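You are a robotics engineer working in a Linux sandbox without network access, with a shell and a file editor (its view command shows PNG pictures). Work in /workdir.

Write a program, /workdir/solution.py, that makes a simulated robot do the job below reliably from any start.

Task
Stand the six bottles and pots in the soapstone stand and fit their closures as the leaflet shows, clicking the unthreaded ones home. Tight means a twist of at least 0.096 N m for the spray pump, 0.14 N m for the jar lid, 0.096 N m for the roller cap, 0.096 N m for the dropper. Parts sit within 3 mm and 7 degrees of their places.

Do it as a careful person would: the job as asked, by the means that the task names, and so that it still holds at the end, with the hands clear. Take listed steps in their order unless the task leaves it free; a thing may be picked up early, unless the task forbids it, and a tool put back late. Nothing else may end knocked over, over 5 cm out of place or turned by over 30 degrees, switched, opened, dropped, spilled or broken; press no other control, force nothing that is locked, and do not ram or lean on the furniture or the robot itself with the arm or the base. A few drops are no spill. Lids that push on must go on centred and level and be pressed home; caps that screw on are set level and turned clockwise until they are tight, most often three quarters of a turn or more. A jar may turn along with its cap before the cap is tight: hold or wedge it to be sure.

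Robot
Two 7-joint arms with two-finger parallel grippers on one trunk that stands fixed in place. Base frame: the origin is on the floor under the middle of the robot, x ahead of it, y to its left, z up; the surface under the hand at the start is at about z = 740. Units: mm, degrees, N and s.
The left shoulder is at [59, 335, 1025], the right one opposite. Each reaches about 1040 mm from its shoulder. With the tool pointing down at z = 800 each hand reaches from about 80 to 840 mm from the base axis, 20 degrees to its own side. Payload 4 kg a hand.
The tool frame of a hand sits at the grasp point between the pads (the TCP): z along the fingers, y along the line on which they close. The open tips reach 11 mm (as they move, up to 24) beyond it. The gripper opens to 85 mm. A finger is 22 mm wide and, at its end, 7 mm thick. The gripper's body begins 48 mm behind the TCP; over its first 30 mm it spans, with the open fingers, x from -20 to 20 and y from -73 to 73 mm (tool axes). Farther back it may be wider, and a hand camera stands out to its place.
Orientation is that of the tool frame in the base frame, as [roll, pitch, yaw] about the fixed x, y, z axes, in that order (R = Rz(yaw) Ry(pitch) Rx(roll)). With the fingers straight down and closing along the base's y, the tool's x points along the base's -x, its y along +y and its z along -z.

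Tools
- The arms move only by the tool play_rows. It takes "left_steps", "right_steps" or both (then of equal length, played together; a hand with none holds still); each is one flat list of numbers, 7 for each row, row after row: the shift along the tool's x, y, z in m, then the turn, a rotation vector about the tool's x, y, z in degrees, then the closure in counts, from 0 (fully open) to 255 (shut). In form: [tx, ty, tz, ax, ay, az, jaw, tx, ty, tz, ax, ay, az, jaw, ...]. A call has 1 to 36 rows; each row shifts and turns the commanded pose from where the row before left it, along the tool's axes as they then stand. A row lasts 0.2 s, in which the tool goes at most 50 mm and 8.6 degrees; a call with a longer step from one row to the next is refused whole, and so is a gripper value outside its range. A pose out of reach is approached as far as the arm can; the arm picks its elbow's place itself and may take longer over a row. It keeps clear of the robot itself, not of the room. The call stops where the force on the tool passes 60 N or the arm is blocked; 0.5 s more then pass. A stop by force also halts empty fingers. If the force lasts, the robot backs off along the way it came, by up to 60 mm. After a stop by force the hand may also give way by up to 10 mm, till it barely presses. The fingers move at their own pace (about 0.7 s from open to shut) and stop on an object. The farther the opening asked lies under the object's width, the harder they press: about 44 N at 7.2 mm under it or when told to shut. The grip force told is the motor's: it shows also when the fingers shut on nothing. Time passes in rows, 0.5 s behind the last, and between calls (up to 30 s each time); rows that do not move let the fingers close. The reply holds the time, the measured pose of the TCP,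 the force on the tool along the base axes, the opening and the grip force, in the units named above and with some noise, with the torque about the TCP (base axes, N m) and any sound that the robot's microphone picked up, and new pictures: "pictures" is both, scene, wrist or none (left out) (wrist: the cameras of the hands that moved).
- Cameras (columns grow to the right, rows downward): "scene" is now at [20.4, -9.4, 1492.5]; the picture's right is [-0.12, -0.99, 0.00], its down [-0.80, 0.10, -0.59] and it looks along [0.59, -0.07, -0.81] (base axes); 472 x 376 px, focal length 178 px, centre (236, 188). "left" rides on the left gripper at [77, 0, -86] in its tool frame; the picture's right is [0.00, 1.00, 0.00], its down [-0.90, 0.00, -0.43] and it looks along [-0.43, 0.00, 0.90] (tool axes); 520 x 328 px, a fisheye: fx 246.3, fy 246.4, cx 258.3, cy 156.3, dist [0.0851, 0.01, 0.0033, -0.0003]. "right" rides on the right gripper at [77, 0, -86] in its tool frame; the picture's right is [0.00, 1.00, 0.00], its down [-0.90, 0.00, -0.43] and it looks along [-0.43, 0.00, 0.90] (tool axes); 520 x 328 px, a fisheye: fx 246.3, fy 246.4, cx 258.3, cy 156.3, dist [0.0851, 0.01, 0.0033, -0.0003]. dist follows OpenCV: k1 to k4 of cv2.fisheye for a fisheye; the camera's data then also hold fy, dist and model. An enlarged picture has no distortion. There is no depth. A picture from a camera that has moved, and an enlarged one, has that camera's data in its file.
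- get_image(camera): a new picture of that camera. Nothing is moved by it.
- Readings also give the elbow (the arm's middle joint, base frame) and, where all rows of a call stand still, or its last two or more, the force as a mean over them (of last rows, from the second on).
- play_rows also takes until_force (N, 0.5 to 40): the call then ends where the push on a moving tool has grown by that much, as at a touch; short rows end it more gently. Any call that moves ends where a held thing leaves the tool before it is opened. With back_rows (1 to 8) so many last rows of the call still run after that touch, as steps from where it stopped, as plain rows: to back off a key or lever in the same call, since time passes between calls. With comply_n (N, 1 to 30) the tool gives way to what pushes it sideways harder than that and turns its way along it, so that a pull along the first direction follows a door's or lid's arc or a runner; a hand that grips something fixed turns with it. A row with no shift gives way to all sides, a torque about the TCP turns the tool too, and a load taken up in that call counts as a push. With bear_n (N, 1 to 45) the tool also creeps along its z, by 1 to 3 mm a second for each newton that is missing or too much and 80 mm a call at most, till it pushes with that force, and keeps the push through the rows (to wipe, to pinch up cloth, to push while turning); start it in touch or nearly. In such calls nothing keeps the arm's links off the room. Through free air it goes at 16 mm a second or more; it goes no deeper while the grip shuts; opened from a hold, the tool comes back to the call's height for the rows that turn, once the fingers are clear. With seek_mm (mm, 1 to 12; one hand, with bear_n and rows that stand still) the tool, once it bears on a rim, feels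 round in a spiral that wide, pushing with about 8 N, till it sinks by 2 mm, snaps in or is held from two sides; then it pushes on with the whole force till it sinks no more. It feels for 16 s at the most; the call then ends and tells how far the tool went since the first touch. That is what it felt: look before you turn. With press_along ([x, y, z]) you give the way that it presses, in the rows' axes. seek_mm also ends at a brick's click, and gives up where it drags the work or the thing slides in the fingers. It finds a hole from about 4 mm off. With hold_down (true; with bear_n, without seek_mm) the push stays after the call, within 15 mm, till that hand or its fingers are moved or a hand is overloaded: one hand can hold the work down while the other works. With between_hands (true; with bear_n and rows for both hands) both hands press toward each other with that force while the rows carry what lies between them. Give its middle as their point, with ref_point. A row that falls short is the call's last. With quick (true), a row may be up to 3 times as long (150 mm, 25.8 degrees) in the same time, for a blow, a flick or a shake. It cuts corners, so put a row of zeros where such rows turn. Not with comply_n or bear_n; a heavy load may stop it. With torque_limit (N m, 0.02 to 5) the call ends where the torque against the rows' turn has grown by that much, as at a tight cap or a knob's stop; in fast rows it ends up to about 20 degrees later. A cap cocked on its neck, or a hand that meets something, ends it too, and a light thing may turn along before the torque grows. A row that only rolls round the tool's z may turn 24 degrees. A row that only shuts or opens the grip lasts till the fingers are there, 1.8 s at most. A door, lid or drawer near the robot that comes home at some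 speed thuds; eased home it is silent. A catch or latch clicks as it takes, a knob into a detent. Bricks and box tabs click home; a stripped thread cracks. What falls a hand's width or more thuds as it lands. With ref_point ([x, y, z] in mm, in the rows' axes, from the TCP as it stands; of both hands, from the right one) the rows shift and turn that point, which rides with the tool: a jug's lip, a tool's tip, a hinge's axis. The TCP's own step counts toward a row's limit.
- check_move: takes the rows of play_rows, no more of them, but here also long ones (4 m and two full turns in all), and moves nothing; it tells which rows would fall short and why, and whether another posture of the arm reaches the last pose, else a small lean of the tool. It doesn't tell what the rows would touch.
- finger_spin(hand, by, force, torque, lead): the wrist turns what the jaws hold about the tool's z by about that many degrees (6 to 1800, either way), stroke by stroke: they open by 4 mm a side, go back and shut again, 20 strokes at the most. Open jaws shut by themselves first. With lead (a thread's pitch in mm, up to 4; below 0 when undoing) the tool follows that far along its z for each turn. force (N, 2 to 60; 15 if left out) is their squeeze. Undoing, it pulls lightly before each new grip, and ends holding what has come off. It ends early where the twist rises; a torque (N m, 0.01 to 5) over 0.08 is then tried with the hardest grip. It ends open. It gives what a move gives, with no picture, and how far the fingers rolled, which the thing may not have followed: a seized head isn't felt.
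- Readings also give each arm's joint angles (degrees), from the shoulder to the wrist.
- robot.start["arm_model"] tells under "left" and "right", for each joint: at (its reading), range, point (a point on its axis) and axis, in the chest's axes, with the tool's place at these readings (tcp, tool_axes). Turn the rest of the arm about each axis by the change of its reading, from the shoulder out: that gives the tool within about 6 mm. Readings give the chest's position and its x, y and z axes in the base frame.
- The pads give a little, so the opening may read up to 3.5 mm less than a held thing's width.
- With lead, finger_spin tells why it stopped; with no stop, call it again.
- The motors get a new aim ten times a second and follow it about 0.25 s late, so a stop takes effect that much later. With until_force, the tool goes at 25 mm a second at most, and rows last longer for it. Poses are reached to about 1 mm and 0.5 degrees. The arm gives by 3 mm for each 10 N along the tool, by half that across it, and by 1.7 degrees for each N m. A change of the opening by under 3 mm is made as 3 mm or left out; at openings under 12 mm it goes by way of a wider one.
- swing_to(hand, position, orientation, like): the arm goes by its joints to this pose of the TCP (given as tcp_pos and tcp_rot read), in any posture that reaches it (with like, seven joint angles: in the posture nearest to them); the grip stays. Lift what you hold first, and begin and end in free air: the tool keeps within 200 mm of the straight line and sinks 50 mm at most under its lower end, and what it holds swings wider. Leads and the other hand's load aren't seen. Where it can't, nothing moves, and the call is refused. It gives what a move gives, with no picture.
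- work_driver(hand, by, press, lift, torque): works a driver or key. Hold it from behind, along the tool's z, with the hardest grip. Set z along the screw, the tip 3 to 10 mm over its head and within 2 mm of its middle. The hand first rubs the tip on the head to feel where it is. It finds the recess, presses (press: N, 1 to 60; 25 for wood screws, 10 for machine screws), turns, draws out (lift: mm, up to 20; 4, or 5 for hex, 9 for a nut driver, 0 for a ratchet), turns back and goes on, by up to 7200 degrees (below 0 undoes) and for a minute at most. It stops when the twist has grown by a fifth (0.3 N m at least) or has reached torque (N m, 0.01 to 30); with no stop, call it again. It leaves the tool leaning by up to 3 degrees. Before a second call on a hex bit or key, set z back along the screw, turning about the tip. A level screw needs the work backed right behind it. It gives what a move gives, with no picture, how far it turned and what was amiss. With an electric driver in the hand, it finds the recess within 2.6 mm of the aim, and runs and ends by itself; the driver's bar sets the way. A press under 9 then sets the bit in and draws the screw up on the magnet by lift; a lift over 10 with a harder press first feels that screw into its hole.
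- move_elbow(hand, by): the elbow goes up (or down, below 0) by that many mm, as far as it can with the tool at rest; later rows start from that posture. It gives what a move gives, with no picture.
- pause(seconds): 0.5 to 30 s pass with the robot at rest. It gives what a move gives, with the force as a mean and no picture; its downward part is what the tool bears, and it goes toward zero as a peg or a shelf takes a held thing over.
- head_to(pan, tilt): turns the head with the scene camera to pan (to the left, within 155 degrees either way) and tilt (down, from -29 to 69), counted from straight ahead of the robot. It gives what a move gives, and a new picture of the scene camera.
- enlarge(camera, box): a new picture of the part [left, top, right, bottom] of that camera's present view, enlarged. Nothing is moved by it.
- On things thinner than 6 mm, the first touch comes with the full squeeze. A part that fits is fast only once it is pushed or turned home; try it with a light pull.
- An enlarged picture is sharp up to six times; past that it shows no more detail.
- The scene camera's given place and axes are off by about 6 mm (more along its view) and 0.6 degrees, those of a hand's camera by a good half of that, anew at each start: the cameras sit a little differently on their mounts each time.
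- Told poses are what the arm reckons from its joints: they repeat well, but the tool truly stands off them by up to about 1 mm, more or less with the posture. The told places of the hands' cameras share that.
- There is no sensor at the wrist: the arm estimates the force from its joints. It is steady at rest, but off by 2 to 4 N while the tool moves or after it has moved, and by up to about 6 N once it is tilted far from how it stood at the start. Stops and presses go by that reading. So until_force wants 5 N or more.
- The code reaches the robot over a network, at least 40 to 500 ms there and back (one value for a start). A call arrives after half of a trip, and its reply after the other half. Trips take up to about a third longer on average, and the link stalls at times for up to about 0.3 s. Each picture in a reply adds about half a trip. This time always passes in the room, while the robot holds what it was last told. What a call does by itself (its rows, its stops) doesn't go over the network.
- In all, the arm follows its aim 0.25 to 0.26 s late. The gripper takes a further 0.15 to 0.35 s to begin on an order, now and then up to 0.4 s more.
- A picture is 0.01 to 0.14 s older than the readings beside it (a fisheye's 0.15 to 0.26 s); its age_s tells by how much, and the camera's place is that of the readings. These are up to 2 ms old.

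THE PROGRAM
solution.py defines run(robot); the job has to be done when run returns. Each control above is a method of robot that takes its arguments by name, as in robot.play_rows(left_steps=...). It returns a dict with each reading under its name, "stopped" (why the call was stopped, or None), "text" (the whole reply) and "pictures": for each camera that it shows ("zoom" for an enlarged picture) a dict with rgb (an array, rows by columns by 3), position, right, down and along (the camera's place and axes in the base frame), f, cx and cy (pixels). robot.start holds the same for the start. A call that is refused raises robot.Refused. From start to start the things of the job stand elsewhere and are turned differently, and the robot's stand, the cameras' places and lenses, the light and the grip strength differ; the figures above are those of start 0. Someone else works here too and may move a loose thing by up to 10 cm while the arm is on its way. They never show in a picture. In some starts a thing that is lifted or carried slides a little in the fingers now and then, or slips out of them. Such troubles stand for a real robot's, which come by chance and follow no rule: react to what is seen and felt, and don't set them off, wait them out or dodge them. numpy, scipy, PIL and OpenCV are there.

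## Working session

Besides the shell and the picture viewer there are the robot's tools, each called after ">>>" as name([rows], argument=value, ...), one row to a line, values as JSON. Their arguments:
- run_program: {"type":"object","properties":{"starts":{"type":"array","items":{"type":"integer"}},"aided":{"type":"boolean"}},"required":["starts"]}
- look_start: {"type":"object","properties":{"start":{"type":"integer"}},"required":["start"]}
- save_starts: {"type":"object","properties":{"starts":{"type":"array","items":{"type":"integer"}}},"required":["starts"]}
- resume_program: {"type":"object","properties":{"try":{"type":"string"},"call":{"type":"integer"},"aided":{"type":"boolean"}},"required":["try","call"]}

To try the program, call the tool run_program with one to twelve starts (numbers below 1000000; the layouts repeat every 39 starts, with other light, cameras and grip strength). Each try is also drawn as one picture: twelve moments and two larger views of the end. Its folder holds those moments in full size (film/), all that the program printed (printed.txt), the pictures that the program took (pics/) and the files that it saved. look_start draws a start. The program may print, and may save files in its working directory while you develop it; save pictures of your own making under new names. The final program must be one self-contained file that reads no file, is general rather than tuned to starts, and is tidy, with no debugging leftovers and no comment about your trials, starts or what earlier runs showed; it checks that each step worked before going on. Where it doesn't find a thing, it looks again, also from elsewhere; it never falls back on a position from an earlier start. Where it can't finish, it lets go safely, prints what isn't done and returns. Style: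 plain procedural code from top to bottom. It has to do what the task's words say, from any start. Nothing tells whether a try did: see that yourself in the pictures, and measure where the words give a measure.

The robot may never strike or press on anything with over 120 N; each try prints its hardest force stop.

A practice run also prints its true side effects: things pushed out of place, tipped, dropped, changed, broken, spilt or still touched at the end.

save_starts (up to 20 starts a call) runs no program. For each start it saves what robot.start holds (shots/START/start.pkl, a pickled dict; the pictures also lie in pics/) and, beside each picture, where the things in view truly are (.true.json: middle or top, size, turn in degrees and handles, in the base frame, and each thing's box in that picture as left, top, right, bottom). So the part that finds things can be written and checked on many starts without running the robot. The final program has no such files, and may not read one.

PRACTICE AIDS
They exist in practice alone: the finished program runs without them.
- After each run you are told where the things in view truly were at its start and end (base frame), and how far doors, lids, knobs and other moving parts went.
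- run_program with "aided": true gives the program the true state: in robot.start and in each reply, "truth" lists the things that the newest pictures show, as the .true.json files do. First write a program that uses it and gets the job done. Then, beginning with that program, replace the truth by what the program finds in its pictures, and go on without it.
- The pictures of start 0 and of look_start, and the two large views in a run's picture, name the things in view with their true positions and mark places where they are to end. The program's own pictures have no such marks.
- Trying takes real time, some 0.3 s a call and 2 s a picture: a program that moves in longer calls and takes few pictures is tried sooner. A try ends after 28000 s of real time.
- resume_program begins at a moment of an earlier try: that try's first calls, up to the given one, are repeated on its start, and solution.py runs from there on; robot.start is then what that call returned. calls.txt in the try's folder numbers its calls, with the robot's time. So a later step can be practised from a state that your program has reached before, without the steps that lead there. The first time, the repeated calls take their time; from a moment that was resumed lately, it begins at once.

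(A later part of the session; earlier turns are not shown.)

```bash
cd /workdir && cat src/h_track.py
```

```text
def close_views(hand, centre, radius, count, skip=(), distance=215, facing=UP):
    """Enlarged views of a place from several directions, all more or less toward a given one."""
    engage(hand)
    mount = CAMERAS[hand]["mount"][:3, 3]
    rays = [turn(UP * side) @ turn([0, slant, 0]) @ UP for side in range(0, 360, 30) for slant in (18, 32, 44)]
    hidden = np.array([blocked(ball(centre, radius / 2)[:5], np.tile(distance * ray, (5, 1)), obstacles(skip=skip)).mean()
                       for ray in rays])
    grips = [hand_down(yaw, lean) for yaw in range(0, 360, 30) for lean in (0, 20, 40)]
    poses = np.array([frame(grip, centre + distance * ray - grip @ mount) for ray in rays for grip in grips])
    rays, hidden = np.repeat(rays, len(grips), axis=0), np.repeat(hidden, len(grips))
    pixels = lens_pixels(hand, (ball(centre, radius) - poses[:, None, :3, 3]) @ poses[:, :3, :3])
    usable = np.nonzero(((pixels > [45, 6]) & (pixels < [475, 196])).all(axis=(1, 2)) & (rays @ facing > 0.35))[0]
    prisms = obstacles(hand)
    usable = usable[nearest(poses[usable], carried(hand), prisms).min(axis=1) > 22]
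    poses, rays, hidden = poses[usable], rays[usable], hidden[usable]
    joints, cost = best_postures(hand, poses, angles(hand), prisms)
    cost += 5 * hidden + np.abs(rays[:, 2] - 0.82) * 3
    views, apart = [], np.full(len(poses), 55.0)
    for _ in range(count + 3):
        price = cost + np.abs(joints - angles(hand)).max(axis=1) / 45 - apart / 9
        if len(views) == count or not np.isfinite(price).any():
            break
        k = price.argmin()
        cost[k] = np.inf
        try:
            travel(hand, poses[k], joints[k])
        except Setback:
            cost[np.abs(joints - joints[k]).max(axis=1) < 25] += 3
            continue
        settle()
        views.append(photograph(hand, ball(centre, radius)))
        apart = np.minimum(apart, np.degrees(np.arccos(np.clip(rays @ rays[k], -1, 1))))
    if len(views) < 2:
        raise Setback(f"the {hand} hand can't look at {centre.round()}")
    return views


def nearer_hand(place):
    """The hand to use at a place: the one that is out already, if it reaches well."""
    def span(hand):
        return np.linalg.norm(place[:2] - ARMS[hand]["point"][1, :2])

    busy = [hand for hand in HANDS if np.linalg.norm(tool(hand)[:3, 3] - REST[hand]) > 20 and span(hand) < 700]
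    return min(busy or HANDS, key=span)


def bounds(name, pose):
    """Middle and radius of a ball round a thing."""
    shape = PARTS[name]
    return placed(pose, UP * shape["height"] / 2), np.hypot(shape["height"] / 2, 1.1 * shape["radius"])


def lettering(name, pose, views):
    """How much a bottle's side -y looks lettered; not a number if the views hardly show it."""
    half, top = PARTS[name]["radius"], PARTS[name]["rings"][2, 0]
    patch = np.stack(np.broadcast_arrays(np.linspace(-0.5, 0.5, 30) * half, -half, np.linspace(0.56, 0.86, 20)[:, None] * top), axis=-1)
    points = placed(pose, patch).reshape(-1, 3)
    total = weight = 0.0
    for view in views:
        eye, pixels = view["pose"][:3, 3], project(view, points)
        shown = inside(view, pixels) & ~blocked(points, eye - points, screens(view, name))
        facing = max(0, -pose[:3, 1] @ unit(eye - points.mean(axis=0)) - 0.15) * (shown.mean() > 0.8)
        grey = np.log(sample(colours(view), pixels)[:, 0].reshape(20, 30) / np.float32(16) + 10)
        strokes = np.abs(grey - cv2.blur(grey, (7, 1))) > 0.05
        total += facing * (strokes.mean() + 0.5 * likeness("label", hues(view, pixels)).mean())
        weight += facing
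    return total / weight if weight > 0.08 else np.nan


def turned_to_label(name, pose, views):
    """The pose of a standing bottle, turned so that its label is on the side -y; unseen sides are looked at if need be."""
    sides = [pose @ frame(turn(UP * spin), [0, 0, 0]) for spin in range(0, 360, 90)]
    centre, radius = bounds(name, pose)
    scores = [lettering(name, side, views) for side in sides]
    for k, facing in enumerate(-side[:3, 1] for side in sides):
        if np.isnan(scores[k]) and np.nan_to_num(scores).max() < 0.42:
            try:
                views = views + close_views(nearer_hand(centre), centre, radius + 12, 2, [name, "stand"], facing=facing)
            except Setback:
                continue
            scores = [lettering(name, side, views) for side in sides]
    note("label", name, np.array(scores))
    return sides[np.nan_to_num(scores, nan=0.38).argmax()]


def plausible(name):
    """The merit from which a part counts as seen."""
    return 0.1 if name in MIRRORING else 0.18


def forget(name):
    LAST[name] = placed(POSES.pop(name), PARTS[name]["middle"])


def inspect(name):
    """Look closely at a loose part where it is thought to be and note its best pose there; returns the merit."""
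    centre, radius = bounds(name, POSES[name])
    views = close_views(nearer_hand(centre), centre, radius + 12, 4, [name])
    found = [refined(name, POSES[name], views), search_at(name, placed(POSES[name], PARTS[name]["middle"]), views, count=8)]
    if SLEEVED.get(name) in POSES and np.linalg.norm(POSES[SLEEVED[name]][:2, 3] - centre[:2]) < 12:
        found.append(search_sleeve(name, views))
    score, pose = max(found, key=lambda pair: pair[0])
    note("inspect", name, score, pose, [f[0] for f in found])
    POSES[name] = pose
    if name in LABELLED and score > plausible(name) and pose[2, 2] > 0.9:
        POSES[name] = turned_to_label(name, pose, views)
    return score


def review(views):
    """Forget the loose parts that some views don't show where they were, and look in them for all that is missing."""
    for name in [name for name in GRIPS if name in POSES and name not in DONE]:
        shown = views_of(POSES[name][:3, 3], views, 5)
        if sum(match_edges(name, POSES[name], view, 1)["seen"] for view in shown) > 2.5 and \
                refined(name, POSES[name], shown)[0] < 0.4 * plausible(name):
            note("review drops", name)
            forget(name)
    return search([name for name in PARTS if name not in POSES], views)


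def confirm(name, doubts, tried):
    """Look closely at the places where a part may be, adding them to those tried; True once it is seen."""
    poses = [POSES.pop(name)] if name in POSES else []
    for pose in poses + [pose for part, pose in doubts if part == name][:3]:
        if all(np.linalg.norm(bounds(name, pose)[0] - bounds(name, earlier)[0]) > 10 for _, earlier in tried):
            POSES[name] = pose
            try:
                score = inspect(name)
            except Setback:
                score = 0.0
            if score > 1.4 * plausible(name):
                return True
            tried.append((score, POSES.pop(name)))
    return False


def hunt(name, doubts=()):
    """Look for a part: round where it was last known, then all over the table, and again from other sides."""
    tried = []
    if confirm(name, doubts, tried):
        return
    for yaw in [None] * (name in LAST) + [35, -35, 0]:
        if yaw is None:
            place = np.array([*LAST[name][:2], ROOM["top"] + 20])
            views = close_views(nearer_hand(place), place, 118, 5, distance=345)
        else:
            views = [view for hand in HANDS for view in survey(hand, yaw)]
        doubts = review(views)
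        note("hunt", name, yaw, POSES.get(name), [pose for part, pose in doubts if part == name])
        if confirm(name, doubts, tried):
            return
        score, pose = max(tried, key=lambda pair: pair[0], default=(0, None))
        if yaw is not None and score > plausible(name):
            POSES[name] = pose
            return
    raise Setback(f"the {name} is nowhere to be seen")


def locate(name):
    """Make sure of a loose part's pose."""
    if name in POSES and inspect(name) < plausible(name):
        forget(name)
    if name not in POSES:
        hunt(name)


def check_stand():
    """See that the stand is where it was; if it isn't, look for it nearby and note that all in it has moved along."""
    def sought(pose, shown):
        pose = fit("stand", pose, shown, (14, 9, 5, 2.5, 1.2), (15, 15, 0.2, 0.02, 0.02, 8))
        return support("stand", pose, shown)[0], pose

    was = POSES["stand"]
    views = close_views(nearer_hand(was[:3, 3]), was[:3, 3], 135, 3, ["stand", *DONE], 400)
    score, pose = sought(was, views)
    if score < 0.5:
        steps = range(-100, 101, 20)
        seeds = [was @ frame(turn(UP * spin), [x, y, 0]) for x, y, spin in itertools.product(steps, steps, (0, -12, 12))]
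        likely = sorted((sought(seed, views[:1]) for seed in seeds), key=lambda pair: -pair[0])[:12]
        score, pose = max((sought(seed, views) for _, seed in likely), key=lambda pair: pair[0])
    note("stand", score, pose, was)
    if score > 0.5 and np.linalg.norm(corners(pose, STAND["half"]) - corners(was, STAND["half"]), axis=1).max() > 3:
        POSES.update({name: pose @ inverse(was) @ POSES[name] for name in ["stand", *DONE]})


def look_over(pan):
    """Find the table, calibrate both hands' cameras and find all things."""
    for hand in HANDS[::-1]:
        rest(hand)
    views = look_round(pan)
    find_room(views)
    POSES.clear()
    POSES["stand"] = spot_stand(views)[1]
    views = []
    for hand in HANDS:
        engage(hand)
        close, wide = stand_views(hand), survey(hand)
        calibrate(hand, close + wide)
        views += wide
    measure_room(views)
    find_towel(views)
    del ROOM["fixtures"]["unseen things"]
    doubts = search(list(PARTS), views)
    note("missing", [name for name in PARTS if name not in POSES])
    for name in [*SLEEVES, *GRIPS]:
        if name not in POSES:
            confirm(name, doubts, [])
    if any(name not in POSES for name in PARTS):
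        doubts = review([view for hand in HANDS[::-1] for view in survey(hand, -35)])
        for name in [*SLEEVES, *GRIPS]:
            if name not in POSES:
                confirm(name, doubts, [])
```

```bash
cd /workdir && cat src/g_find.py
```

```text
def hues(view, pixels):
    """For each of some pixels: its tint against the stand's, its brightness against the picture's, and its contrast."""
    if "hues" not in view:
        smooth = cv2.GaussianBlur(view["rgb"].astype(np.float32), (0, 0), 1.0)
        bright = np.log(smooth.max(axis=2) + 6)
        scale = view["f"] / max(view["pose"][2, 3] - ROOM["top"], 100)
        contrast = cv2.GaussianBlur(np.hypot(*np.gradient(bright)) * scale, (0, 0), 1.5 * scale)
        layers = [tint(smooth) - CAMERAS[view["hand"]]["white"], bright - np.percentile(bright[::8, ::8], 60), contrast]
        view["hues"] = cv2.resize((1000 * np.dstack(layers)).astype(np.int16), None, fx=0.5, fy=0.5, interpolation=cv2.INTER_AREA)
    return sample(view["hues"], pixels / 2) / np.float32(1000)


def likeness(name, hue):
    """From 0 to 1: how well hues agree with a thing's colour."""
    start, end = np.float32(COLOURS[name][:4]).reshape(2, 2)
    off, run = hue[..., :2] - start, end - start
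    off = off - np.clip(off @ run / (run @ run), 0, 1)[..., None] * run
    alike = np.exp(-0.5 * (off * off).sum(axis=-1) / COLOURS[name][4] ** 2)
    dark = np.clip((-0.3 - hue[..., 2]) / 0.35, 0, 1)
    if name in DARK:
        return alike * dark
    if name in MIRRORING:
        return alike * np.clip((hue[..., 3] - 0.03) / 0.06, 0, 1) * (1 - 0.7 * dark)
    return alike * (1 - dark) if COLOURS[name][4] < 0.055 else alike


def templates(name):
    """A thing's outline, thinned to few points, for each direction from which it may be seen."""
    shape = PARTS[name]
    if "templates" not in shape:
        table = []
        for pitch in np.arange(3.75, 180, 7.5):
            for spin in np.arange(5, 90, 10) if shape["square"] else [0]:
                edges = outline(name, shape["middle"] + 330 * turn(UP * spin) @ turn([0, pitch, 0]) @ UP)
                total = np.cumsum(edges["weights"])
                picks = np.searchsorted(total, (np.arange(44) + 0.5) / 44 * total[-1])
                table.append(np.c_[edges["points"], edges["outward"], edges["outer"]][picks])
        shape["templates"] = np.array(table).reshape(24, -1, 44, 7)
    return shape["templates"]


def attitudes(name):
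    """The ways in which a thing may lie or stand, and which of them need nothing to lean on."""
    shape = PARTS[name]
    leaning = (68, 79, 100, 111, 122) if shape["height"] > 6 * shape["radius"] else range(15, 170, 15)
    tilts = shape["rests"] + [tilt for tilt in leaning if np.abs(np.subtract(shape["rests"], tilt)).min() > 8]
    rotations = []
    for tilt in (0,) if name in SLEEVES else tilts:
        count = max(1, round(np.sin(np.radians(tilt)) * np.clip(0.7 * shape["height"], 24, 60)))
        spins = (0,) if not shape["square"] else (0, 15, 30, 45, 60, 75) if count == 1 else (0, 22, 45, 68)
        rotations += [(heading, tilt, spin) for heading in np.arange(count) * 360 / count for spin in spins]
    steady = [tilt in shape["rests"] and (spin == 0 or tilt % 180 == 0) for _, tilt, spin in rotations]
    return Rotation.from_euler("ZYZ", rotations, degrees=True).as_matrix(), np.array(steady)


def evidence(name, view, centre, radius):
    """Round a place, for sixteen outward directions: how much each spot looks like the thing's edge."""
    scale = view["f"] / np.linalg.norm(centre - view["pose"][:3, 3])
    cell, half = 1.3 * scale, int(radius / 1.3) + 2
    corner = project(view, centre) - cell * half
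    pixels = corner + cell * np.stack(np.meshgrid(*[np.arange(2 * half)] * 2), axis=-1)
    picture = sample(cv2.GaussianBlur(colours(view), (0, 0), 0.35 * cell), pixels) / np.float32(16)
    slack = 2 if PARTS[name]["extent"] < 24 else 3
    alike = cv2.GaussianBlur(likeness(name, hues(view, pixels)).astype(np.float32), (0, 0), 0.65 * slack)
    down, right = np.gradient(picture, axis=(0, 1))
    whole = (down ** 2 + right ** 2).sum(axis=2) + 1e-6
    slopes = np.gradient(alike)
    maps = np.zeros((2, 16, 2 * half, 2 * half), np.float32)
    for k, angle in enumerate(np.arange(8) * np.pi / 8):
        part = ((np.cos(angle) * right + np.sin(angle) * down) ** 2).sum(axis=2)
        edge = ((part / whole) ** 3 * part / (part + 50)).astype(np.float32)
        edge = cv2.GaussianBlur(cv2.dilate(edge, np.ones((slack, slack)), anchor=(slack - 2, slack - 2)), (0, 0), 0.4 * slack)
        fall = -1.5 * slack * (np.cos(angle) * slopes[1] + np.sin(angle) * slopes[0])
        maps[0, k], maps[0, k + 8], maps[1, k], maps[1, k + 8] = edge, edge, edge + fall, edge - fall
    return np.where(inside(view, pixels) & ~covered(view, name, pixels), maps, np.float32(0.5)), corner, cell


def covered(view, name, pixels, grow=0.0):
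    """Which pixels of a view show the fingers or things other than the named one."""
    mask = np.zeros(view["rgb"].shape[:2], np.uint8)
    rows = screens(view, name)
    for row in rows[inside(view, project(view, rows[:, 9:12]), -200)]:
        half, corner = row[12] + grow, row[15]
        ring = ring_points([(0, half, corner)])[0][0, ::3] * [1, (row[13] + grow) / half, 0]
        points = np.r_[ring + UP * (row[14] + grow), ring - UP * (row[14] + grow)] @ row[:9].reshape(3, 3).T + row[9:12]
        cv2.fillConvexPoly(mask, cv2.convexHull(np.clip(project(view, points), -3000, 3000).astype(np.int32)), 1)
    return sample(mask, pixels) > 0


def floors(place, radius):
    """The heights of what a thing near a place may rest on."""
    levels = []
    for pose, half in [(pose, BOARD["half"]) for pose in ROOM["boards"].values()] + [(POSES["stand"], STAND["half"])]:
        beyond = (np.abs(placed(inverse(pose), [*place[:2], 0])[:2]) - half).max()
        if beyond <= -radius:
            return [pose[2, 3]]
        if beyond < radius:
            levels += [pose[2, 3], (pose[2, 3] + ROOM["top"]) / 2]
    return levels + [ROOM["top"]]


def guesses(name, place, views, count):
    """The poses near a place at which a thing's outline agrees best with some views."""
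    shape, table = PARTS[name], templates(name)
    rotations, steady = attitudes(name)
    skin = shape["points"][:, ::4].reshape(-1, 3) - shape["middle"]
    centres = np.c_[np.tile(place[:2], (len(rotations), 1)), -(rotations[:, 2] @ skin.T).min(axis=1)]
    spread = np.arange(-6, 7) * np.clip(shape["extent"] / 11, 1.5, 3)
    levels = np.unique(floors(place, shape["extent"]))
    centres[:, 2] += levels[0]
    shifts = np.stack(np.meshgrid(spread, spread, levels - levels[0]), axis=-1).reshape(-1, 3)
    scores = np.zeros((len(rotations), len(shifts)), np.float32)
    middle = centres.mean(axis=0)
    for view in views:
        maps, corner, cell = evidence(name, view, middle, 1.25 * shape["extent"] + 0.5 * np.ptp(centres[:, 2]) + 28)
        eye = np.einsum("nij,ni->nj", rotations, unit(view["pose"][:3, 3] - centres))
        heading = np.degrees(np.arctan2(eye[:, 1], eye[:, 0])) % 360
        rest = heading % 90 if shape["square"] else 0 * heading
        edges = table[np.minimum(np.degrees(np.arccos(eye[:, 2])) // 7.5, 23).astype(int), (rest // 10).astype(int) % 9]
        turned = (rotations @ turn((heading - rest)[:, None] * UP)).transpose(0, 2, 1)
        points = (edges[..., :3] - shape["middle"]) @ turned + centres[:, None]
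        pixels = project(view, points)
        outward = project(view, points + edges[..., 3:6] @ turned) - pixels
        bins = np.round(np.arctan2(outward[..., 1], outward[..., 0]) * 8 / np.pi) % 16 + 16 * edges[..., 6]
        size = maps.shape[-1]
        cells = np.clip(np.round((pixels - corner) / cell), 0, size - 1)
        moves = np.round((project(view, middle + shifts) - project(view, middle)) / cell) @ [1, size]
        index = ((bins * size + cells[..., 1]) * size + cells[..., 0]).astype(np.int32)
        for column in index.T:
            scores += maps.take(column[:, None] + moves.astype(np.int32), mode="clip")
    best, poses = scores.max(axis=1) / 44 / len(views) + 0.1 * steady, []
    while len(poses) < count and np.isfinite(best.max()):
        k = best.argmax()
        poses.append((best[k], frame(rotations[k], centres[k] + shifts[scores[k].argmax()] - rotations[k] @ shape["middle"])))
        alike = rotations[:, :, 2] @ rotations[k, :, 2] > np.cos(np.radians(min(32, 900 / shape["height"])))
        if shape["square"]:
            alike &= np.abs(rotations[k, :, 0] @ rotations[:, :, :2]).max(axis=1) > 0.9
        best[alike] = -np.inf
    return poses


def rested(name, pose):
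    """The nearest pose in which a thing lies flat on the table, a board or the stand; None if far from any."""
    shape = PARTS[name]
    heading = np.degrees(np.arctan2(pose[1, 2], pose[0, 2]))
    tilt = min(shape["rests"], key=lambda rest: abs(rest - angle_between(pose[:3, 2], UP)), default=90)
    rotation = turn(unit(np.cross(UP, pose[:3, 2] + [1e-9, 0, 0])) * (tilt - angle_between(pose[:3, 2], UP))) @ pose[:3, :3]
    if shape["square"] and tilt % 180:
        choices = [turn(UP * heading) @ turn([0, tilt, 0]) @ turn(UP * spin) for spin in range(0, 360, 90)]
        rotation = max(choices, key=lambda choice: choice[:, 0] @ pose[:3, 0])
    centre = placed(pose, shape["middle"])
    flat = frame(rotation, centre - rotation @ shape["middle"])
    drop = placed(flat, shape["skin"])[:, 2].min() - floors(centre, 0)[0]
    return shifted(flat, -UP * drop) if abs(drop) < 6 and np.linalg.norm(turn_between(pose, flat)) < 28 else None


def merit(name, pose, views):
    """How much speaks for a pose: edges found and colours that agree, less those that are missing.

    The sides of a standing mirror look like the ground, so it is judged by its top."""
    total = length = 0.0
    for view in views:
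        match = match_edges(name, pose, view, 1.2)
        near = np.exp(-(match["offsets"] / np.hypot(1.0, 0.7 * match["scale"])) ** 2)
        found = near * np.clip((match["strength"] - 3) / 8, 0, 1) - 0.4
        if name in MIRRORING and pose[2, 2] > 0.9:
            weights = match["weights"] * np.where(match["points"][:, 2] > PARTS[name]["height"] - 0.5, 2.5, 0.2)
            total, length = total + weights @ found, length + weights.sum()
            continue
        within, without = (likeness(name, hues(view, match["pixels"] + match["normals"] * match["scale"] * step))
                           for step in (-1.5, 2.0))
        total += match["weights"] @ (found + 0.4 * match["outer"] * (within - without - 0.3))
        length += match["weights"] @ match["outer"]
    return total / (length + 40)


def refined(name, pose, views, reaches=(4, 3, 2, 1.5, 1.2)):
    """The merit and pose that a rough pose leads to; lying flat is favoured over leaning."""
    pose = fit(name, pose, views, reaches, (8, 8, 4) + ((0.2,) * 3 if name in SLEEVES else (12,) * 3))
    score, flat = merit(name, pose, views), rested(name, pose)
    if flat is not None:
        flat = fit(name, flat, views, (2.5, 1.5, 1.2), (8, 8, 0.5, 0.3, 0.3, 12))
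        score, pose = max((score, pose), (merit(name, flat, views) + 0.06, flat), key=lambda pair: pair[0])
    return score, pose


def views_of(place, views, count):
    """Some of the views that show a place, from directions as unlike as can be."""
    place = np.array([*place[:2], ROOM["top"] + 25])
    views = [view for view in views if inside(view, project(view, place), 4)]
    rays = [unit(view["pose"][:3, 3] - place) for view in views]
    worth = [ray[2] ** 2 * (1 if inside(view, project(view, ball(place, 35))).all() else 0.4)
             for ray, view in zip(rays, views)]
    chosen = []
    while len(chosen) < min(count, len(views)):
        chosen.append(max(range(len(views)), key=lambda k: worth[k] * min(
            [40] + [angle_between(rays[k], rays[other]) for other in chosen])))
    return [views[k] for k in dict.fromkeys(chosen)]


def search_at(name, place, views, least=0.0, count=6):
    """The merit and the best pose of a thing near a place."""
    views = views_of(place, views, 5)
    best = (-1.0, None)
    for score, pose in guesses(name, place, views[:4], count) if views else ():
        if score > least:
            best = max(best, refined(name, pose, views), key=lambda pair: pair[0])
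            least = max(least, 0.8 * score)
    return best


def search_sleeve(name, views):
    """The merit and the best pose of a thing standing in its sleeve."""
    sleeve = SLEEVED[name]
    views = views_of(POSES[sleeve][:3, 3], views, 5)
    shoulder = next(ring[0] for ring in PARTS[name]["rings"] if ring[1] > SLEEVES[sleeve][2] + 1)
    pose = fit(name, shifted(POSES[sleeve], UP * (SLEEVES[sleeve][0] - shoulder)), views, (3, 2, 1.2), (2, 2, 3, 2, 2, 2))
    return merit(name, pose, views), pose


def table_grid(step, height):
    """Points over the whole table at some height."""
    sides = [np.arange(low, high, step) for low, high in zip(ROOM["low"], ROOM["high"])]
    return np.stack(np.meshgrid(*sides, [ROOM["top"] + height], indexing="ij"), axis=-1)[:, :, 0]


def is_over(points, pose, half):
    return (np.abs(placed(inverse(pose), points)[..., :2]) < half).all(axis=-1)


def search_standing(name, views):
    """The merit and the best pose of a mirroring cap that stands, found by the round edge of its top."""
    step, (height, radius, _) = 1.5, PARTS[name]["rings"][-1]
    grid = table_grid(step, height)
    grid[..., 2] += BOARD["high"] * sum(is_over(grid, pose, BOARD["half"]) for pose in ROOM["boards"].values())
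    x, y = np.meshgrid(*[np.arange(-10, 11) * step] * 2, indexing="ij")
    ring = np.exp(-(np.hypot(x, y) - radius) ** 2 - 2j * np.arctan2(y, x))
    total, count = np.zeros(grid.shape[:2], complex), np.full(grid.shape[:2], 0.7)
    for view in views:
        shown = inside(view, project(view, grid))
        for box in ndimage.find_objects(shown.astype(int)) if shown.sum() > 2000 else ():
            pixels = project(view, grid[box])
            along_x, along_y = np.gradient(sample(colours(view), pixels) / 16, axis=(0, 1))
            slope, clear = along_x + 1j * along_y, shown[box] & ~covered(view, name, pixels, 2.5)
            total[box] += clear * (slope ** 2).sum(axis=2) / ((np.abs(slope) ** 2).sum(axis=2) + 12)
            count[box] += clear
    scores = ndimage.convolve(total / count, ring).real
    best = (-1.0, None)
    for _ in range(4):
        top = grid[np.unravel_index(scores.argmax(), scores.shape)]
        scores[np.linalg.norm(grid - top, axis=2) < 2 * radius] = -np.inf
        best = max(best, refined(name, frame(np.eye(3), top - UP * height), views_of(top, views, 5), (2, 1.2)),
                   key=lambda pair: pair[0])
    return best


def colour_votes(names, views, grid):
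    """For each thing, the share of the views that show its colour at each point of a grid."""
    points = grid.reshape(-1, 3)
    cells, shades = [], []
    for view in views:
        pixels = project(view, points)
        shown = np.nonzero(inside(view, pixels))[0]
        cells.append(shown[~covered(view, None, pixels[shown], 2.5)])
        shades.append(hues(view, pixels[cells[-1]]))
    cells, shades = np.concatenate(cells), np.concatenate(shades)
    counts = np.bincount(cells, minlength=len(points)) + 0.5
    return {name: (np.bincount(cells, likeness(name, shades), len(points)) / counts).reshape(grid.shape[:2]) for name in names}


def colour_spots(names, views):
    """For each thing, the places on the table where the views agree on its colour."""
    step = 3
    grid = table_grid(step, 19)
    behind, aside, _ = placed(inverse(ROOM["leaflet"]), grid).transpose(2, 0, 1)
    free = (behind < 0) | (np.abs(aside) > LEAFLET["half"] + 0.6 * behind)
    on_stand = is_over(grid, POSES["stand"], np.add(STAND["half"], 4))
    on_board = sum(is_over(grid, pose, np.subtract(BOARD["half"], 16)) for pose in ROOM["boards"].values())
    on_towel = prism_distance(grid.reshape(-1, 3), towel_rounds()).min(axis=0, initial=99).reshape(free.shape) < 0
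    spots = {}
    for name, votes in colour_votes(names, views, grid).items():
        votes *= free * np.where(on_towel, 0.3, 1)
        votes *= on_board if name in SLEEVES else np.where(on_stand & (abs(COLOURS[name][0]) < 0.1), 0.2, 1)
        shape = PARTS[name]
        found = []
        for size in {shape["radius"], max(shape["radius"], 0.5 * shape["height"] * shape["square"])}:
            near, wide = (ndimage.gaussian_filter(votes, 0.55 * size / step * k) for k in (1, 3))
            peak = near - 0.7 * wide
            tops = (peak == ndimage.maximum_filter(peak, 5)) & (peak > max(0.02, 0.2 * peak.max()))
            found += zip(peak[tops] / max(peak.max(), 1e-6), grid[tops, :2])
        spots[name] = []
        for _, place in sorted(found, key=lambda pair: -pair[0]):
            if all(np.linalg.norm(place - earlier) > 7 for earlier in spots[name]):
                spots[name].append(place)
    return spots


def find_towel(views):
    """Note the crumpled towel as a heap of upright rounds."""
    step = 3
    grid = table_grid(step, 22)
    patches = blobs(ndimage.gaussian_filter(colour_votes(["towel"], views, grid)["towel"], 1) > 0.35, 1000)
    if patches:
        left = ndimage.binary_fill_holes(ndimage.binary_closing(patches[0], iterations=5) | patches[0])
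        depth = step * ndimage.distance_transform_edt(left)
        for name in TOWEL["rounds"]:
            cell = np.unravel_index((depth * (left + 0.001)).argmax(), depth.shape)
            radius = depth[cell] + 3
            ROOM["fixtures"][name] = prism(frame(np.eye(3), [*grid[cell][:2], ROOM["top"]]), radius, radius,
                                           -TOWEL["high"], TOWEL["high"], radius)
            left &= np.linalg.norm(grid - grid[cell], axis=2) > radius


def overlap(name, pose):
    """How deep a thing at a pose would be inside the others."""
    rows = [row for thing, at in POSES.items() if thing not in (name, "stand") for row in part_prisms(thing, at)]
    shape = PARTS[name]
    points = placed(pose, np.r_[shape["skin"][::3], np.linspace(0, shape["height"], 12)[:, None] * UP])
    return -prism_distance(points, np.array(rows)).min() if rows else -1.0


def search(names, views):
    """Look for things in views and note those found, the plainest first; returns the places left in doubt."""
    for enough, tries in ((0.42, 3), (0.3, 6), (0.18, 10)):
        found = []
        for name, places in colour_spots([name for name in names if name not in POSES], views).items():
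            least = 0.45
            if SLEEVED.get(name) in POSES:
                found.append((*search_sleeve(name, views), name, True))
            if name in MIRRORING and tries > 3:
                found.append((*search_standing(name, views), name, False))
            for place in places[:tries]:
                found.append((*search_at(name, place, views, least), name, False))
                least = max(least, found[-1][0] + 0.15)
        found.sort(key=lambda entry: -entry[0] * PARTS[entry[2]]["radius"] ** 0.3)
        for score, pose, name, sleeved in found:
            if score > enough and name not in POSES and (sleeved or overlap(name, pose) < 3.5):
                POSES[name] = pose
    return [(name, pose) for score, pose, name, _ in found if name not in POSES and score > 0 and overlap(name, pose) < 6]
```

```bash
cd /workdir && cat sh.sh; ls -d tries/* 2>/dev/null | tail -3; ls | head -100 | tr '\n' ' '; cat x5.py dbg.py
```

```text
#!/bin/bash
# show notes compactly: sh.sh RUN [from] [to]
sed -n "${2:-1},${3:-\$}p" /workdir/runs/$1/notes.txt | sed -E 's/(left|right) joints allow a turn about the tool.s z of: \[[^]]*\]//; s/(left|right) joints allow.*//; s/stopped in row ([0-9]+) \((left|right) hand\): the force on the tool changed[^/]*/TOUCH\1/; s/stopped in row ([0-9]+) \((left|right) hand\): the torque grew[^/]*/TORQUE\1/; s/ None / /; s/\[ +/[/g; s/ +/ /g' | grep -v CHECKPOINT | cut -c1-${W:-210}
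__pycache__ dbg.py dev.py e70.py e71.py e72.py e73.py ed.py fake.py found lib.py lib0.py mk.sh mos.py old par.sh part.sh pics res.sh runs sh.sh shapefit.py shots solution.py src start0 sum.sh t1.py t10.py t11.py t12.py t13.py t14.py t15.py t16.py t17.py t18.py t19.py t2.py t20.py t21.py t22.py t23.py t24.py t25.py t26.py t27.py t28.py t29.py t3.py t30.py t31.py t4.py t40.py t41.py t42.py t43.py t44.py t45.py t46.py t47.py t48.py t5.py t50.py t51.py t52.py t53.py t54.py t55.py t56.py t6.py t60.py t61.py t62.py t63.py t64.py t65.py t66.py t67.py t68.py t69.py t7.py t70.py t71.py t8.py t9.py tab.py x1.py x2.py x3.py x4.py x5.py x6.py x7.py x8.py x9.py xlib.py _install, _run, _begin, _look_over = install, run, begin, look_over
def install(name):
    import traceback
    DBG["tag"] = name
    checkpoint(f"begin {name}")
    try:
        _install(name)
    except Setback as e:
        note("SETBACK", name, e)
        raise
    except Exception:
        note("ERROR", traceback.format_exc()[-700:])
        raise Setback("error")
    finally:
        dump()
def look_over(pan):
    DBG["tag"] = "survey"
    if "BLOB" not in globals():
        _look_over(pan)
def begin(robot):
    restore(robot, BLOB) if "BLOB" in globals() else _begin(robot)
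def print(*a):
    note("PRINT", *a)
def run(robot):
    import builtins, resource
    try:
        _run(robot)
        builtins.print("not done:", [n for n in GRIPS if n not in DONE], round(_time.process_time()), resource.getrusage(0).ru_maxrss // 1024)
    finally:
        dump()
_look_seated, _due5 = look_seated, is_due
def look_seated(name):
    try: _look_seated(name)
    finally:
        t = DBG.get("truth", {}).get(name.replace("kohl stick", "kohl stopper"))
        if t: note("  TRUE", name, t["centre"], t["foot_top_z"], t["tilt"], "seat", t["centre"][2] - PARTS[name]["height"] / 2 - 750)
def is_due(name):
    DBG.setdefault("tries", {})
    ok = _due5(name) and DBG["tries"].get(name, 0) < globals().get("CAP", 3)
    if ok: DBG["tries"][name] = DBG["tries"].get(name, 0) + 1
    return ok


import pickle as _pickle, time as _time, copy as _copy
np.set_printoptions(precision=2, suppress=True, linewidth=170)
DBG = {"n": 0, "views": [], "tag": "", "t0": _time.time()}
_call, _make_view = call, make_view
def call(control, **arguments):
    reply = _call(control, **arguments)
    DBG["n"] += 1
    h = arguments.get("hand") or ("left" if "left_steps" in arguments else "right" if "right_steps" in arguments else None)
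    if h:
        extra = " / ".join(l for l in reply["text"].splitlines() if l.split(":")[0].strip() not in LINK["robot"].start and "joints allow" not in l and "mean force" not in l)
        opts = {k: v for k, v in arguments.items() if k in ("bear_n", "until_force", "by")}
        open("trace.txt", "a").write(f"{DBG['n']} {NOW['time_s']:.1f} {control[:4]} {h[0]} {opts or ''} {tool(h)[:3,3].round(1)} F{force_on(h)} w{width(h):.1f}/{JAWS[h]:.0f} g{NOW[h+'_finger_force']} J{angles(h).round()} {("LIKE" + str(np.round(arguments["like"]))) if "like" in arguments and np.abs(angles(h) - arguments["like"]).max() > 6 else ""} {extra[:260]}\n")
    if "truth" in reply: DBG.setdefault("truth", {}).update({t["name"]: t for t in reply["truth"]} if isinstance(reply["truth"], list) else {})
    for l in reply["text"].splitlines():
        if l.startswith("heard"): note("  ", l)
    return reply
def make_view(picture, hand=None):
    view = _make_view(picture, hand)
    view["n"] = DBG["n"]
    DBG["views"].append(dict({k: v for k, v in view.items() if k != "rgb"}, tag=DBG["tag"], poses=dict(POSES), done=list(DONE), time=NOW["time_s"],
                             joints=angles(hand) if hand else None))
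    return view
def dump():
    _pickle.dump({"views": DBG["views"], "ROOM": ROOM, "POSES": POSES, "CAMERAS": CAMERAS, "ARMS": ARMS, "NOW": {k: v for k, v in NOW.items() if k != "pictures"}, "extra": DBG.get("extra")}, open("log.pkl", "wb"))
_Setback_init = Setback.__init__
def _init(self, *a):
    _Setback_init(self, *a)
    open("setbacks.txt", "a").write(f"{DBG['n']} {NOW.get('time_s')} {a}\n")
Setback.__init__ = _init

def _fmt(x):
    if isinstance(x, (float, np.floating)): return f"{x:.2f}"
    if isinstance(x, np.ndarray) and x.shape == (4, 4): return f"<{x[:3,3].round(1)} t{angle_between(x[:3,2],UP):.1f}>"
    if isinstance(x, (list, tuple)): return "(" + " ".join(_fmt(y) for y in x) + ")"
    return str(x)
def note(*a):
    open("notes.txt", "a").write(f"{DBG['n']} {NOW['time_s']:.0f}s v{len(DBG['views'])} " + " ".join(_fmt(x) for x in a) + "\n")
def extra_text():
    keys = [k for k in NOW if k not in ("text", "pictures")]
    return " / ".join(l for l in NOW["text"].splitlines() if l.split(":")[0].strip() not in keys or l.split(":")[0].strip() not in DBG.setdefault("keys", set(LINK["robot"].start)))[:300]
def describe(p):
    g = p['grip']
    return f"{p['hand'][0]} c{p['cost']:.1f} w{p['size']:.0f} pl{p['play']} pick{lean_of(p['start']@g):.0f} put{lean_of(p['goal']@g):.0f} tipz{(g[:3,3]+g[:3,2]*tip_reach(p['size']))[2]:.0f}"
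def checkpoint(label):
    DBG.setdefault("checks", []).append((DBG["n"], label, _copy.deepcopy(dict(ROOM=ROOM, POSES=POSES, CAMERAS=CAMERAS, ARMS=ARMS, HELD=HELD, LAST=LAST, TAKEN=TAKEN, GRIPPED=GRIPPED, JAWS=JAWS, DONE=DONE))))
    _pickle.dump(DBG["checks"], open("checks.pkl", "wb"))
    note("CHECKPOINT", label)
def restore(robot, blob):
    import base64
    state = _pickle.loads(base64.b64decode(blob))
    LINK["robot"] = robot
    NOW.update(robot.start)
    for shape in PARTS.values(): prepare_shape(shape)
    for k, v in state.items():
        globals()[k].update(v) if k != "DONE" else DONE.extend(v)
```

```bash
cd /workdir && for d in runs/021_start* runs/024_start*; do echo "$(basename $d): $(grep -E 'plan roller ball' $d/notes.txt | sed -E 's/.*plan roller ball insert//' | tr '\n' '|' | cut -c1-220)"; done
```

```text
021_start0:  r c11.0 w17 pl13 pick60 put40 tipz7 None|
021_start12:  l c13.1 w17 pl13 pick40 put60 tipz10 None|
021_start15:  l c16.2 w17 pl7 pick25 put75 tipz11 None| None None| nudge l [-21.   8.   0.] lean 0| None l c6.1 w17 pl13 pick10 put10 tipz13| l c13.5 w17 pl13 pick50 put50 tipz8 None|
021_start20:  None l c5.2 w17 pl13 pick10 put10 tipz13| r c12.4 w17 pl13 pick60 put40 tipz7 None|
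021_start22:  None None| nudge l [-21.   8.   0.] lean 0| None None| nudge l [ -7. -41.   0.] lean 0| l c12.2 w17 pl13 pick60 put40 tipz7 None|
021_start23:  None None| nudge l [-21.  -8.   0.] lean 0| l c12.5 w17 pl13 pick60 put40 tipz7 None|
021_start24:  None l c5.5 w17 pl13 pick10 put10 tipz13| r c14.8 w17 pl13 pick50 put50 tipz8 None|
021_start25:  None l c8.7 w17 pl7 pick30 put30 tipz15| l c13.7 w17 pl13 pick50 put50 tipz8 None|
021_start3:  None l c5.1 w17 pl13 pick10 put10 tipz13| r c11.7 w17 pl13 pick60 put40 tipz7 None|
021_start4:  l c13.4 w17 pl13 pick40 put60 tipz10 None|
021_start5:  r c12.8 w17 pl13 pick60 put40 tipz7 None|
021_start8:  l c13.3 w17 pl13 pick50 put50 tipz8 None|
024_start19:  l c15.4 w17 pl13 pick50 put50 tipz4 None|
024_start2:  l c16.5 w17 pl13 pick25 put75 tipz11 None|
024_start26:  l c15.7 w17 pl13 pick25 put75 tipz11 None|
024_start28:  l c14.7 w17 pl13 pick25 put75 tipz11 None|
024_start29:  l c15.0 w17 pl13 pick25 put75 tipz11 None|
024_start31:  l c15.5 w17 pl13 pick25 put75 tipz11 None|
024_start32:  l c21.7 w17 pl7 pick10 put90 tipz11 None|
024_start34:  l c22.4 w17 pl13 pick10 put90 tipz11 None|
024_start35:  r c14.1 w17 pl13 pick25 put75 tipz11 None|
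024_start36:  l c13.3 w17 pl13 pick25 put75 tipz11 None|
024_start37:  r c11.8 w17 pl13 pick50 put50 tipz9 None|
024_start38:  None l c6.4 w17 pl13 pick10 put10 tipz7| l c13.5 w17 pl13 pick40 put60 tipz10 None|
```

```bash
cd /workdir && for s in 26 29; do echo == $s; W=170 ./sh.sh 024_start$s | awk '/inspect roller ball/ && !f {f=1} f' | head -42; done
```

```text
== 26
635 1014s v174 inspect roller ball insert 0.65 <[428.6 134.4 749.9] t100.1> (0.65 0.65)
635 1014s v174 plan roller ball insert l c15.7 w17 pl13 pick25 put75 tipz11 None
642 1034s v175 last look roller ball insert 0.47 [1.29 1.57 -0. ] [0.13 -0. -0.02]
643 1038s v175 arrive [-0.55 0.65 -0.35] [-0.05 -0.12 -0.08]
644 1039s v175 grip roller ball insert 17.00 16.00 38.50 (0.30 0.40 -0.40)
647 1042s v176 hold roller ball insert 0.45 0.45 [-0.74 -0.29 -0.17] [0. 0.11 -0.01] 16.00
656 1065s v176 heard: thud
656 1065s v176 SETBACK roller ball insert the left hand did not get there: stopped in row 5 (left hand): the held thing left the tool; the commanded pose is now the measu
656 1065s v176 PRINT Setback: the left hand did not get there: stopped in row 5 (left hand): the held thing left the tool; the commanded pose is now the measured one.
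668 1084s v179 stand 0.98 <[549. -89.4 763.4] t0.0> <[548.9 -90. 763.3] t0.0>
683 1103s v184 hunt roller ball insert None (<[601. -75.9 761.3] t99.4> <[495.3 -207.5 762. ] t103.8>)
695 1134s v188 inspect roller ball insert -0.09 <[613.2 -62.8 755.1] t56.3> (-0.16 -0.09)
709 1154s v192 inspect roller ball insert -0.23 <[476.1 -206. 752.8] t50.6> (-0.31 -0.23)
802 1239s v238 hunt roller ball insert 35 (<[793.8 -314.5 750. ] t100.1>)
815 1276s v242 inspect roller ball insert -0.08 <[792.1 -325.7 739.9] t0.0> (-0.08 -0.08)
901 1357s v284 hunt roller ball insert -35 ()
1001 1468s v332 hunt roller ball insert 0 (<[792.8 -314.8 749.9] t100.1> <[551.7 -603.8 744.4] t63.0>)
1013 1502s v336 inspect roller ball insert -0.11 <[551.9 -607.1 741.9] t67.7> (-0.11 -0.14)
1013 1502s v336 SETBACK roller ball insert the roller ball insert is nowhere to be seen
1013 1502s v336 PRINT Setback: the roller ball insert is nowhere to be seen.
1023 1519s v339 stand 0.94 <[547.5 -90.8 763.5] t0.0> <[548.9 -90. 763.3] t0.0>
1038 1532s v344 hunt roller ball insert None (<[617.9 -78.9 758.9] t92.7>)
1051 1559s v348 inspect roller ball insert -0.13 <[618.7 -78.6 758.9] t93.9> (-0.13 -0.15)
1146 1648s v394 hunt roller ball insert 35 (<[793.7 -314.4 750. ] t100.1>)
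1159 1685s v398 inspect roller ball insert -0.08 <[792.4 -326.2 739.8] t0.0> (-0.08 -0.08)
1245 1764s v440 hunt roller ball insert -35 ()
1344 1876s v488 hunt roller ball insert 0 ()
1344 1876s v488 SETBACK roller ball insert the roller ball insert is nowhere to be seen
1344 1876s v488 PRINT Setback: the roller ball insert is nowhere to be seen.
1354 1910s v491 stand 0.89 <[547.2 -91. 763.6] t0.0> <[548.9 -90. 763.3] t0.0>
1366 1927s v495 inspect dropper 0.47 <[616.5 -414.4 762.8] t89.9> (0.47 0.47)
1366 1927s v495 plan dropper r c10.4 w25 pl13 pick30 put60 tipz60 None
1370 1935s v496 last look dropper 0.37 [-0.27 0.85 -0.09] [0.02 0.05 0. ]
1371 1938s v496 arrive [-0.34 -0.95 -0.39] [-0.13 -0.19 0.23]
1372 1939s v496 grip dropper 24.80 24.80 18.50 (-0.10 -2.10 0.70)
1375 1942s v497 hold dropper 0.38 0.38 [-0.52 -0.34 0.24] [-0.11 -0.2 0.2 ] 24.80
1381 1952s v498 hold dropper 0.49 0.49 [1.21 -0.27 0.86] [0.28 -0.36 -0.48] 24.80
1381 1952s v498 seat dropper (0.70 0.65) [0.88 -0.15 -0.03] [0.02 0. 0. ]
1385 1958s v499 hold dropper 0.13 0.41 [3.32 -0.24 0.76] [0.11 -1.12 -0.18] 24.80
1385 1958s v499 seat dropper (0.86 0.65) [0.2 -0.04 0.01] [0.02 0.01 -0. ]
1386 1962s v499 down [-0.8 0.19 6.09] [-0.8 6.7 -1.2] 24.80 False
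1397 1975s v502 stack [-0.59 0.02 -0. ]
== 29
676 1182s v184 inspect roller ball insert -0.44 <[520. 189.9 760. ] t100.1> (-0.52 -0.44)
692 1206s v189 hunt roller ball insert <[564.4 194.8 759.6] t100.1> ()
704 1225s v193 inspect roller ball insert 0.61 <[564.3 194.6 759.6] t100.1> (0.61 0.61)
704 1225s v193 plan roller ball insert l c15.0 w17 pl13 pick25 put75 tipz11 None
708 1232s v194 last look roller ball insert 0.46 [-0.16 0.22 -0.04] [0.04 -0. 0. ]
709 1235s v194 arrive [-1.04 -0.63 0.43] [-0. -0.5 -0.01]
710 1237s v194 grip roller ball insert 17.00 15.60 46.70 (-0.40 1.30 5.30)
713 1240s v195 hold roller ball insert 0.36 0.36 [0.16 -0.1 0.26] [0. -0.13 0.01] 15.60
722 1258s v196 hold roller ball insert 0.28 0.28 [0.82 -0.13 0.71] [-0. 0.09 -0. ] 15.60
722 1258s v196 seat roller ball insert (0.40 0.42) [-0.03 0.59 -0.01] [0. -0.02 -0. ]
724 1263s v196 down [0.23 -0.73 7.39] [-1.7 1.3 -1. ] 15.60 False
725 1264s v196 press 9 [0.3 -0.3 -0.3] [-3.4 3.3 6.7] False
726 1265s v196 press 15 [0.3 -1.3 -0.9] [-4.3 3.3 13.9] False
727 1266s v196 press 22 [0.2 0.1 -1.4] [-5.1 3. 20.7] False
728 1268s v196 press 30 [-0.3 0.2 -2. ] [-4.1 2. 27.1] False
729 1269s v196 press 38 [-0.4 0.1 -2.5] [-5.7 1.7 36.7] False
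730 1271s v196 press 45 [0.2 0.2 -2. ] [-2.7 1.1 -0.6] False
731 1272s v196 press 45 [2.6 -4.4 -2.9] [-6. 5. 18.5] False
732 1274s v196 press 31 [2.4 -6.3 -3.4] [-7.3 3.9 27.6] False
733 1275s v196 press 21 [2. -3.3 -3.2] [-5.9 2.6 21.5] False
734 1276s v196 press 12 [2.8 -2.6 -2.5] [-5.4 2.3 13.6] False
735 1278s v196 press 5 [2.9 -3. -2.1] [-3.7 1.4 5.5] False
735 1278s v196 pressed [4.11 -4.87 7.82] [-3.7 1.4 5.5] 15.60 False
751 1305s v199 stack [0.21 -0.64 -0. ]
751 1305s v199 seated roller ball insert -0.14 (0.13 0.70 0.25) 
751 1305s v199 TRUE roller ball insert (582.00 -109.00 771.00) (759.00 783.00) 90 seat 10.50
751 1305s v199 SETBACK roller ball insert the roller ball insert is not in its place
751 1305s v199 PRINT Setback: the roller ball insert is not in its place.
760 1318s v202 stand 0.97 <[567.4 -117.9 762.8] t0.0> <[565.3 -117.3 762.8] t0.0>
775 1338s v207 hunt roller ball insert <[496.4 -118. 758.9] t94.6> ()
787 1362s v211 inspect roller ball insert 0.05 <[496.2 -119.3 758.4] t95.1> (0.05 -0.13)
882 1464s v257 hunt roller ball insert 35 (<[551.6 -606.9 744.4] t63.0> <[796.5 54.3 740. ] t0.0> <[803.3 -16.1 744.4] t63.0>)
894 1505s v261 inspect roller ball insert -0.03 <[552.8 -609.3 742.3] t71.2> (-0.03 -0.06)
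909 1533s v265 inspect roller ball insert -0.06 <[794.1 64.7 744.4] t63.0> (-0.10 -0.06)
925 1561s v269 inspect roller ball insert -0.05 <[801.2 -0.3 744.3] t63.0> (-0.18 -0.05)
1011 1658s v311 hunt roller ball insert -35 (<[799.4 -309.8 750.1] t100.1> <[795.9 54.5 740.1] t0.0>)
1024 1699s v315 inspect roller ball insert -0.09 <[795.5 -317.1 757.9] t152.8> (-0.11 -0.09)
1123 1805s v363 hunt roller ball insert 0 (<[799.5 -309.8 750.1] t100.1>)
1123 1805s v363 SETBACK roller ball insert the roller ball insert is nowhere to be seen
1123 1805s v363 PRINT Setback: the roller ball insert is nowhere to be seen.
1132 1844s v366 stand 0.88 <[567.4 -117.9 762.7] t0.0> <[565.3 -117.3 762.8] t0.0>
1148 1867s v371 hunt roller ball insert None (<[496.2 -120.6 759.8] t96.4> <[461.4 83.1 754.3] t63.0> <[561.1 -282.3 750. ] t100.1>)
```

```bash
cd /workdir && cat ed.py part.sh res.sh; cat t71.py; python3 t71.py | cut -c1-250; grep -h "put down" runs/02[14]_start*/notes.txt | awk '{print $6}' | sort -n | tr '\n' ' '
```

```text
def sub(f,a,b):
    f='/workdir/src/'+f if not f.startswith('/') else f
    s=open(f).read();assert s.count(a)==1,(f,a[:60],s.count(a));open(f,'w').write(s.replace(a,b))
def func(f,name,new):
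    import re
    f='/workdir/src/'+f;s=open(f).read()
    m=re.search(r'^def '+name+r'\(.*?(?=^\n\n\S|\Z)',s,re.S|re.M);assert m,(f,name)
    open(f,'w').write(s[:m.start()]+new.strip('\n')+'\n'+s[m.end():])
#!/bin/bash
# part.sh "START:part,part" ... : start from saved surveys (found/), only some stacks
cd /workdir && python3 - "$@" <<'PY'
import pickle,sys,base64,glob
B=[]
for a in sys.argv[1:]:
    s,parts=a.split(':');D=pickle.load(open(f'found/{int(s)%39}.pkl','rb'));st=pickle.load(open(f'shots/{int(s)%39}/start.pkl','rb'))
    D['ROOM']['berths']={}
    B.append((list(st['left_tcp_pos']),parts.split(','),base64.b64encode(pickle.dumps(dict({k:D[k] for k in('POSES','ROOM','ARMS','CAMERAS')},JAWS=dict(left=85,right=85))))))
open('/tmp/blob.py','w').write(f'''
BLOB = None
BLOBS = {B!r}
_is_due, _restore = is_due, restore
def restore(robot, blob):
    global STACKS
    _, STACKS, blob = min(BLOBS, key=lambda b: np.linalg.norm(np.subtract(b[0], robot.start["left_tcp_pos"])))
    _restore(robot, blob)
    for h in HANDS: note_berth(h)
    for h in HANDS[::-1]: rest(h)
def is_due(name):
    return _is_due(name) and any(base_of(name).startswith(s) for s in STACKS)
''')
PY
./mk.sh /tmp/blob.py x5.py
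#!/bin/bash
# res.sh RUN LABEL xfile : build solution.py with the checkpoint state embedded
cd /workdir && python3 - "$1" "$2" <<'PY'
import pickle,sys,base64
C=[c for c in pickle.load(open(f'runs/{sys.argv[1]}/checks.pkl','rb')) if c[1]==sys.argv[2] or str(c[0])==sys.argv[2]][0]
open('/tmp/blob.py','w').write(f'\nBLOB = {base64.b64encode(pickle.dumps(C[2]))!r}\n');print('n',C[0],C[1])
PY
./mk.sh /tmp/blob.py $3
import re,glob,collections
import numpy as np
D=collections.defaultdict(list)
for f in sorted(glob.glob('runs/02[14]_*/notes.txt')):
    name=None;s=f.split('/')[1].replace('_start','.')[1:]
    for l in open(f):
        m=re.search(r'CHECKPOINT begin (.*)',l)
        if m: name=m[1]
        m=re.search(r'v\d+ down \[(.*?)\]',l)
        if m: D[name].append((float(m[1].split()[2]),s))
for n,v in D.items():
    z=np.array([a for a,_ in v]);med=np.median(z)
    print(n[:14].ljust(14),len(z),'med %.1f min %.1f'%(med,z.min()),'hi:',' '.join(f'{a:.1f}@{s}' for a,s in sorted(v) if a>med+1.3))
almond oil bot 27 med -0.1 min -0.5 hi: 1.3@24.2 19.5@24.37 19.7@24.37 19.8@24.37
roller bottle  32 med 0.8 min -0.4 hi: 2.3@21.20 3.1@21.20 3.5@21.20 3.8@21.20 3.8@21.20 8.3@24.28 8.8@21.15 11.1@21.12 11.9@24.37
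rose water bot 28 med 0.1 min -1.3 hi: 7.8@21.25 7.8@21.8 8.5@24.19 10.7@24.19 10.8@21.23
powder shaker  26 med 0.0 min -0.9 hi: 1.7@21.0 8.6@21.12 9.4@21.4
kohl pot       28 med -0.3 min -0.8 hi: 7.8@21.25 8.2@21.5 10.3@21.5 10.6@24.38
cream jar      29 med 0.1 min -1.1 hi: 7.0@21.20 8.7@24.37 9.9@21.4 10.1@24.29 11.0@24.31
spray pump     23 med 5.9 min 3.7 hi: 7.3@24.28 7.6@24.36
spray nozzle   22 med 5.8 min 4.9 hi: 
spray cap      22 med 2.2 min 1.2 hi: 5.4@21.8 6.0@24.28 6.3@24.26
roller ball in 23 med 2.0 min 0.2 hi: 4.1@24.36 5.1@24.2 5.8@21.3 5.9@21.0 6.3@24.37 6.4@24.28 7.0@24.34 7.4@24.29 7.8@21.22 8.3@24.32
roller cap     17 med 7.0 min 5.1 hi: 
dropper        24 med 6.0 min 5.4 hi: 7.5@21.22
inner disc     23 med 1.2 min 0.5 hi: 2.8@24.28 4.0@24.37
jar lid        23 med 5.5 min 4.5 hi: 7.5@24.28
kohl stick     23 med 1.2 min 0.8 hi: 2.6@24.19 2.9@21.25 2.9@24.32 3.1@24.35
sifter         24 med 1.1 min 0.3 hi: 3.3@21.12
shaker cap     24 med 1.0 min 0.6 hi: 
10.51 10.59 10.64 10.81 10.88 11.12 11.13 11.16 11.19 11.27 11.30 11.34 11.37 11.40 11.42 11.45 11.47 11.50 11.50 11.53 11.53 11.55 11.56 11.58 11.61 11.72 11.73 11.74 11.74 11.75 11.75 11.77 11.77 11.79 11.79 11.80 11.80 11.82 11.83 11.87 11.88 11.88 11.90 11.91 11.95 11.97 11.97 11.97 11.99 11.99 12.00 12.01 12.03 12.06 12.06 12.07 12.10 12.13 12.14 12.16 12.20 12.21 12.21 12.25 12.25 12.26 12.27 12.33 12.33 12.34 12.34 12.35 12.37 12.41 12.44 12.47 12.49 12.50 12.50 12.60 12.61 12.62 12.65 12.72 12.73 12.75 12.77 12.78 12.83 12.93 12.93 12.94 12.94 12.97 12.99 12.99 13.04 13.05 13.07 13.12 13.16 13.20 13.23 13.23 13.24 13.47 13.59 13.77 14.01 14.29 14.30 16.41 
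```

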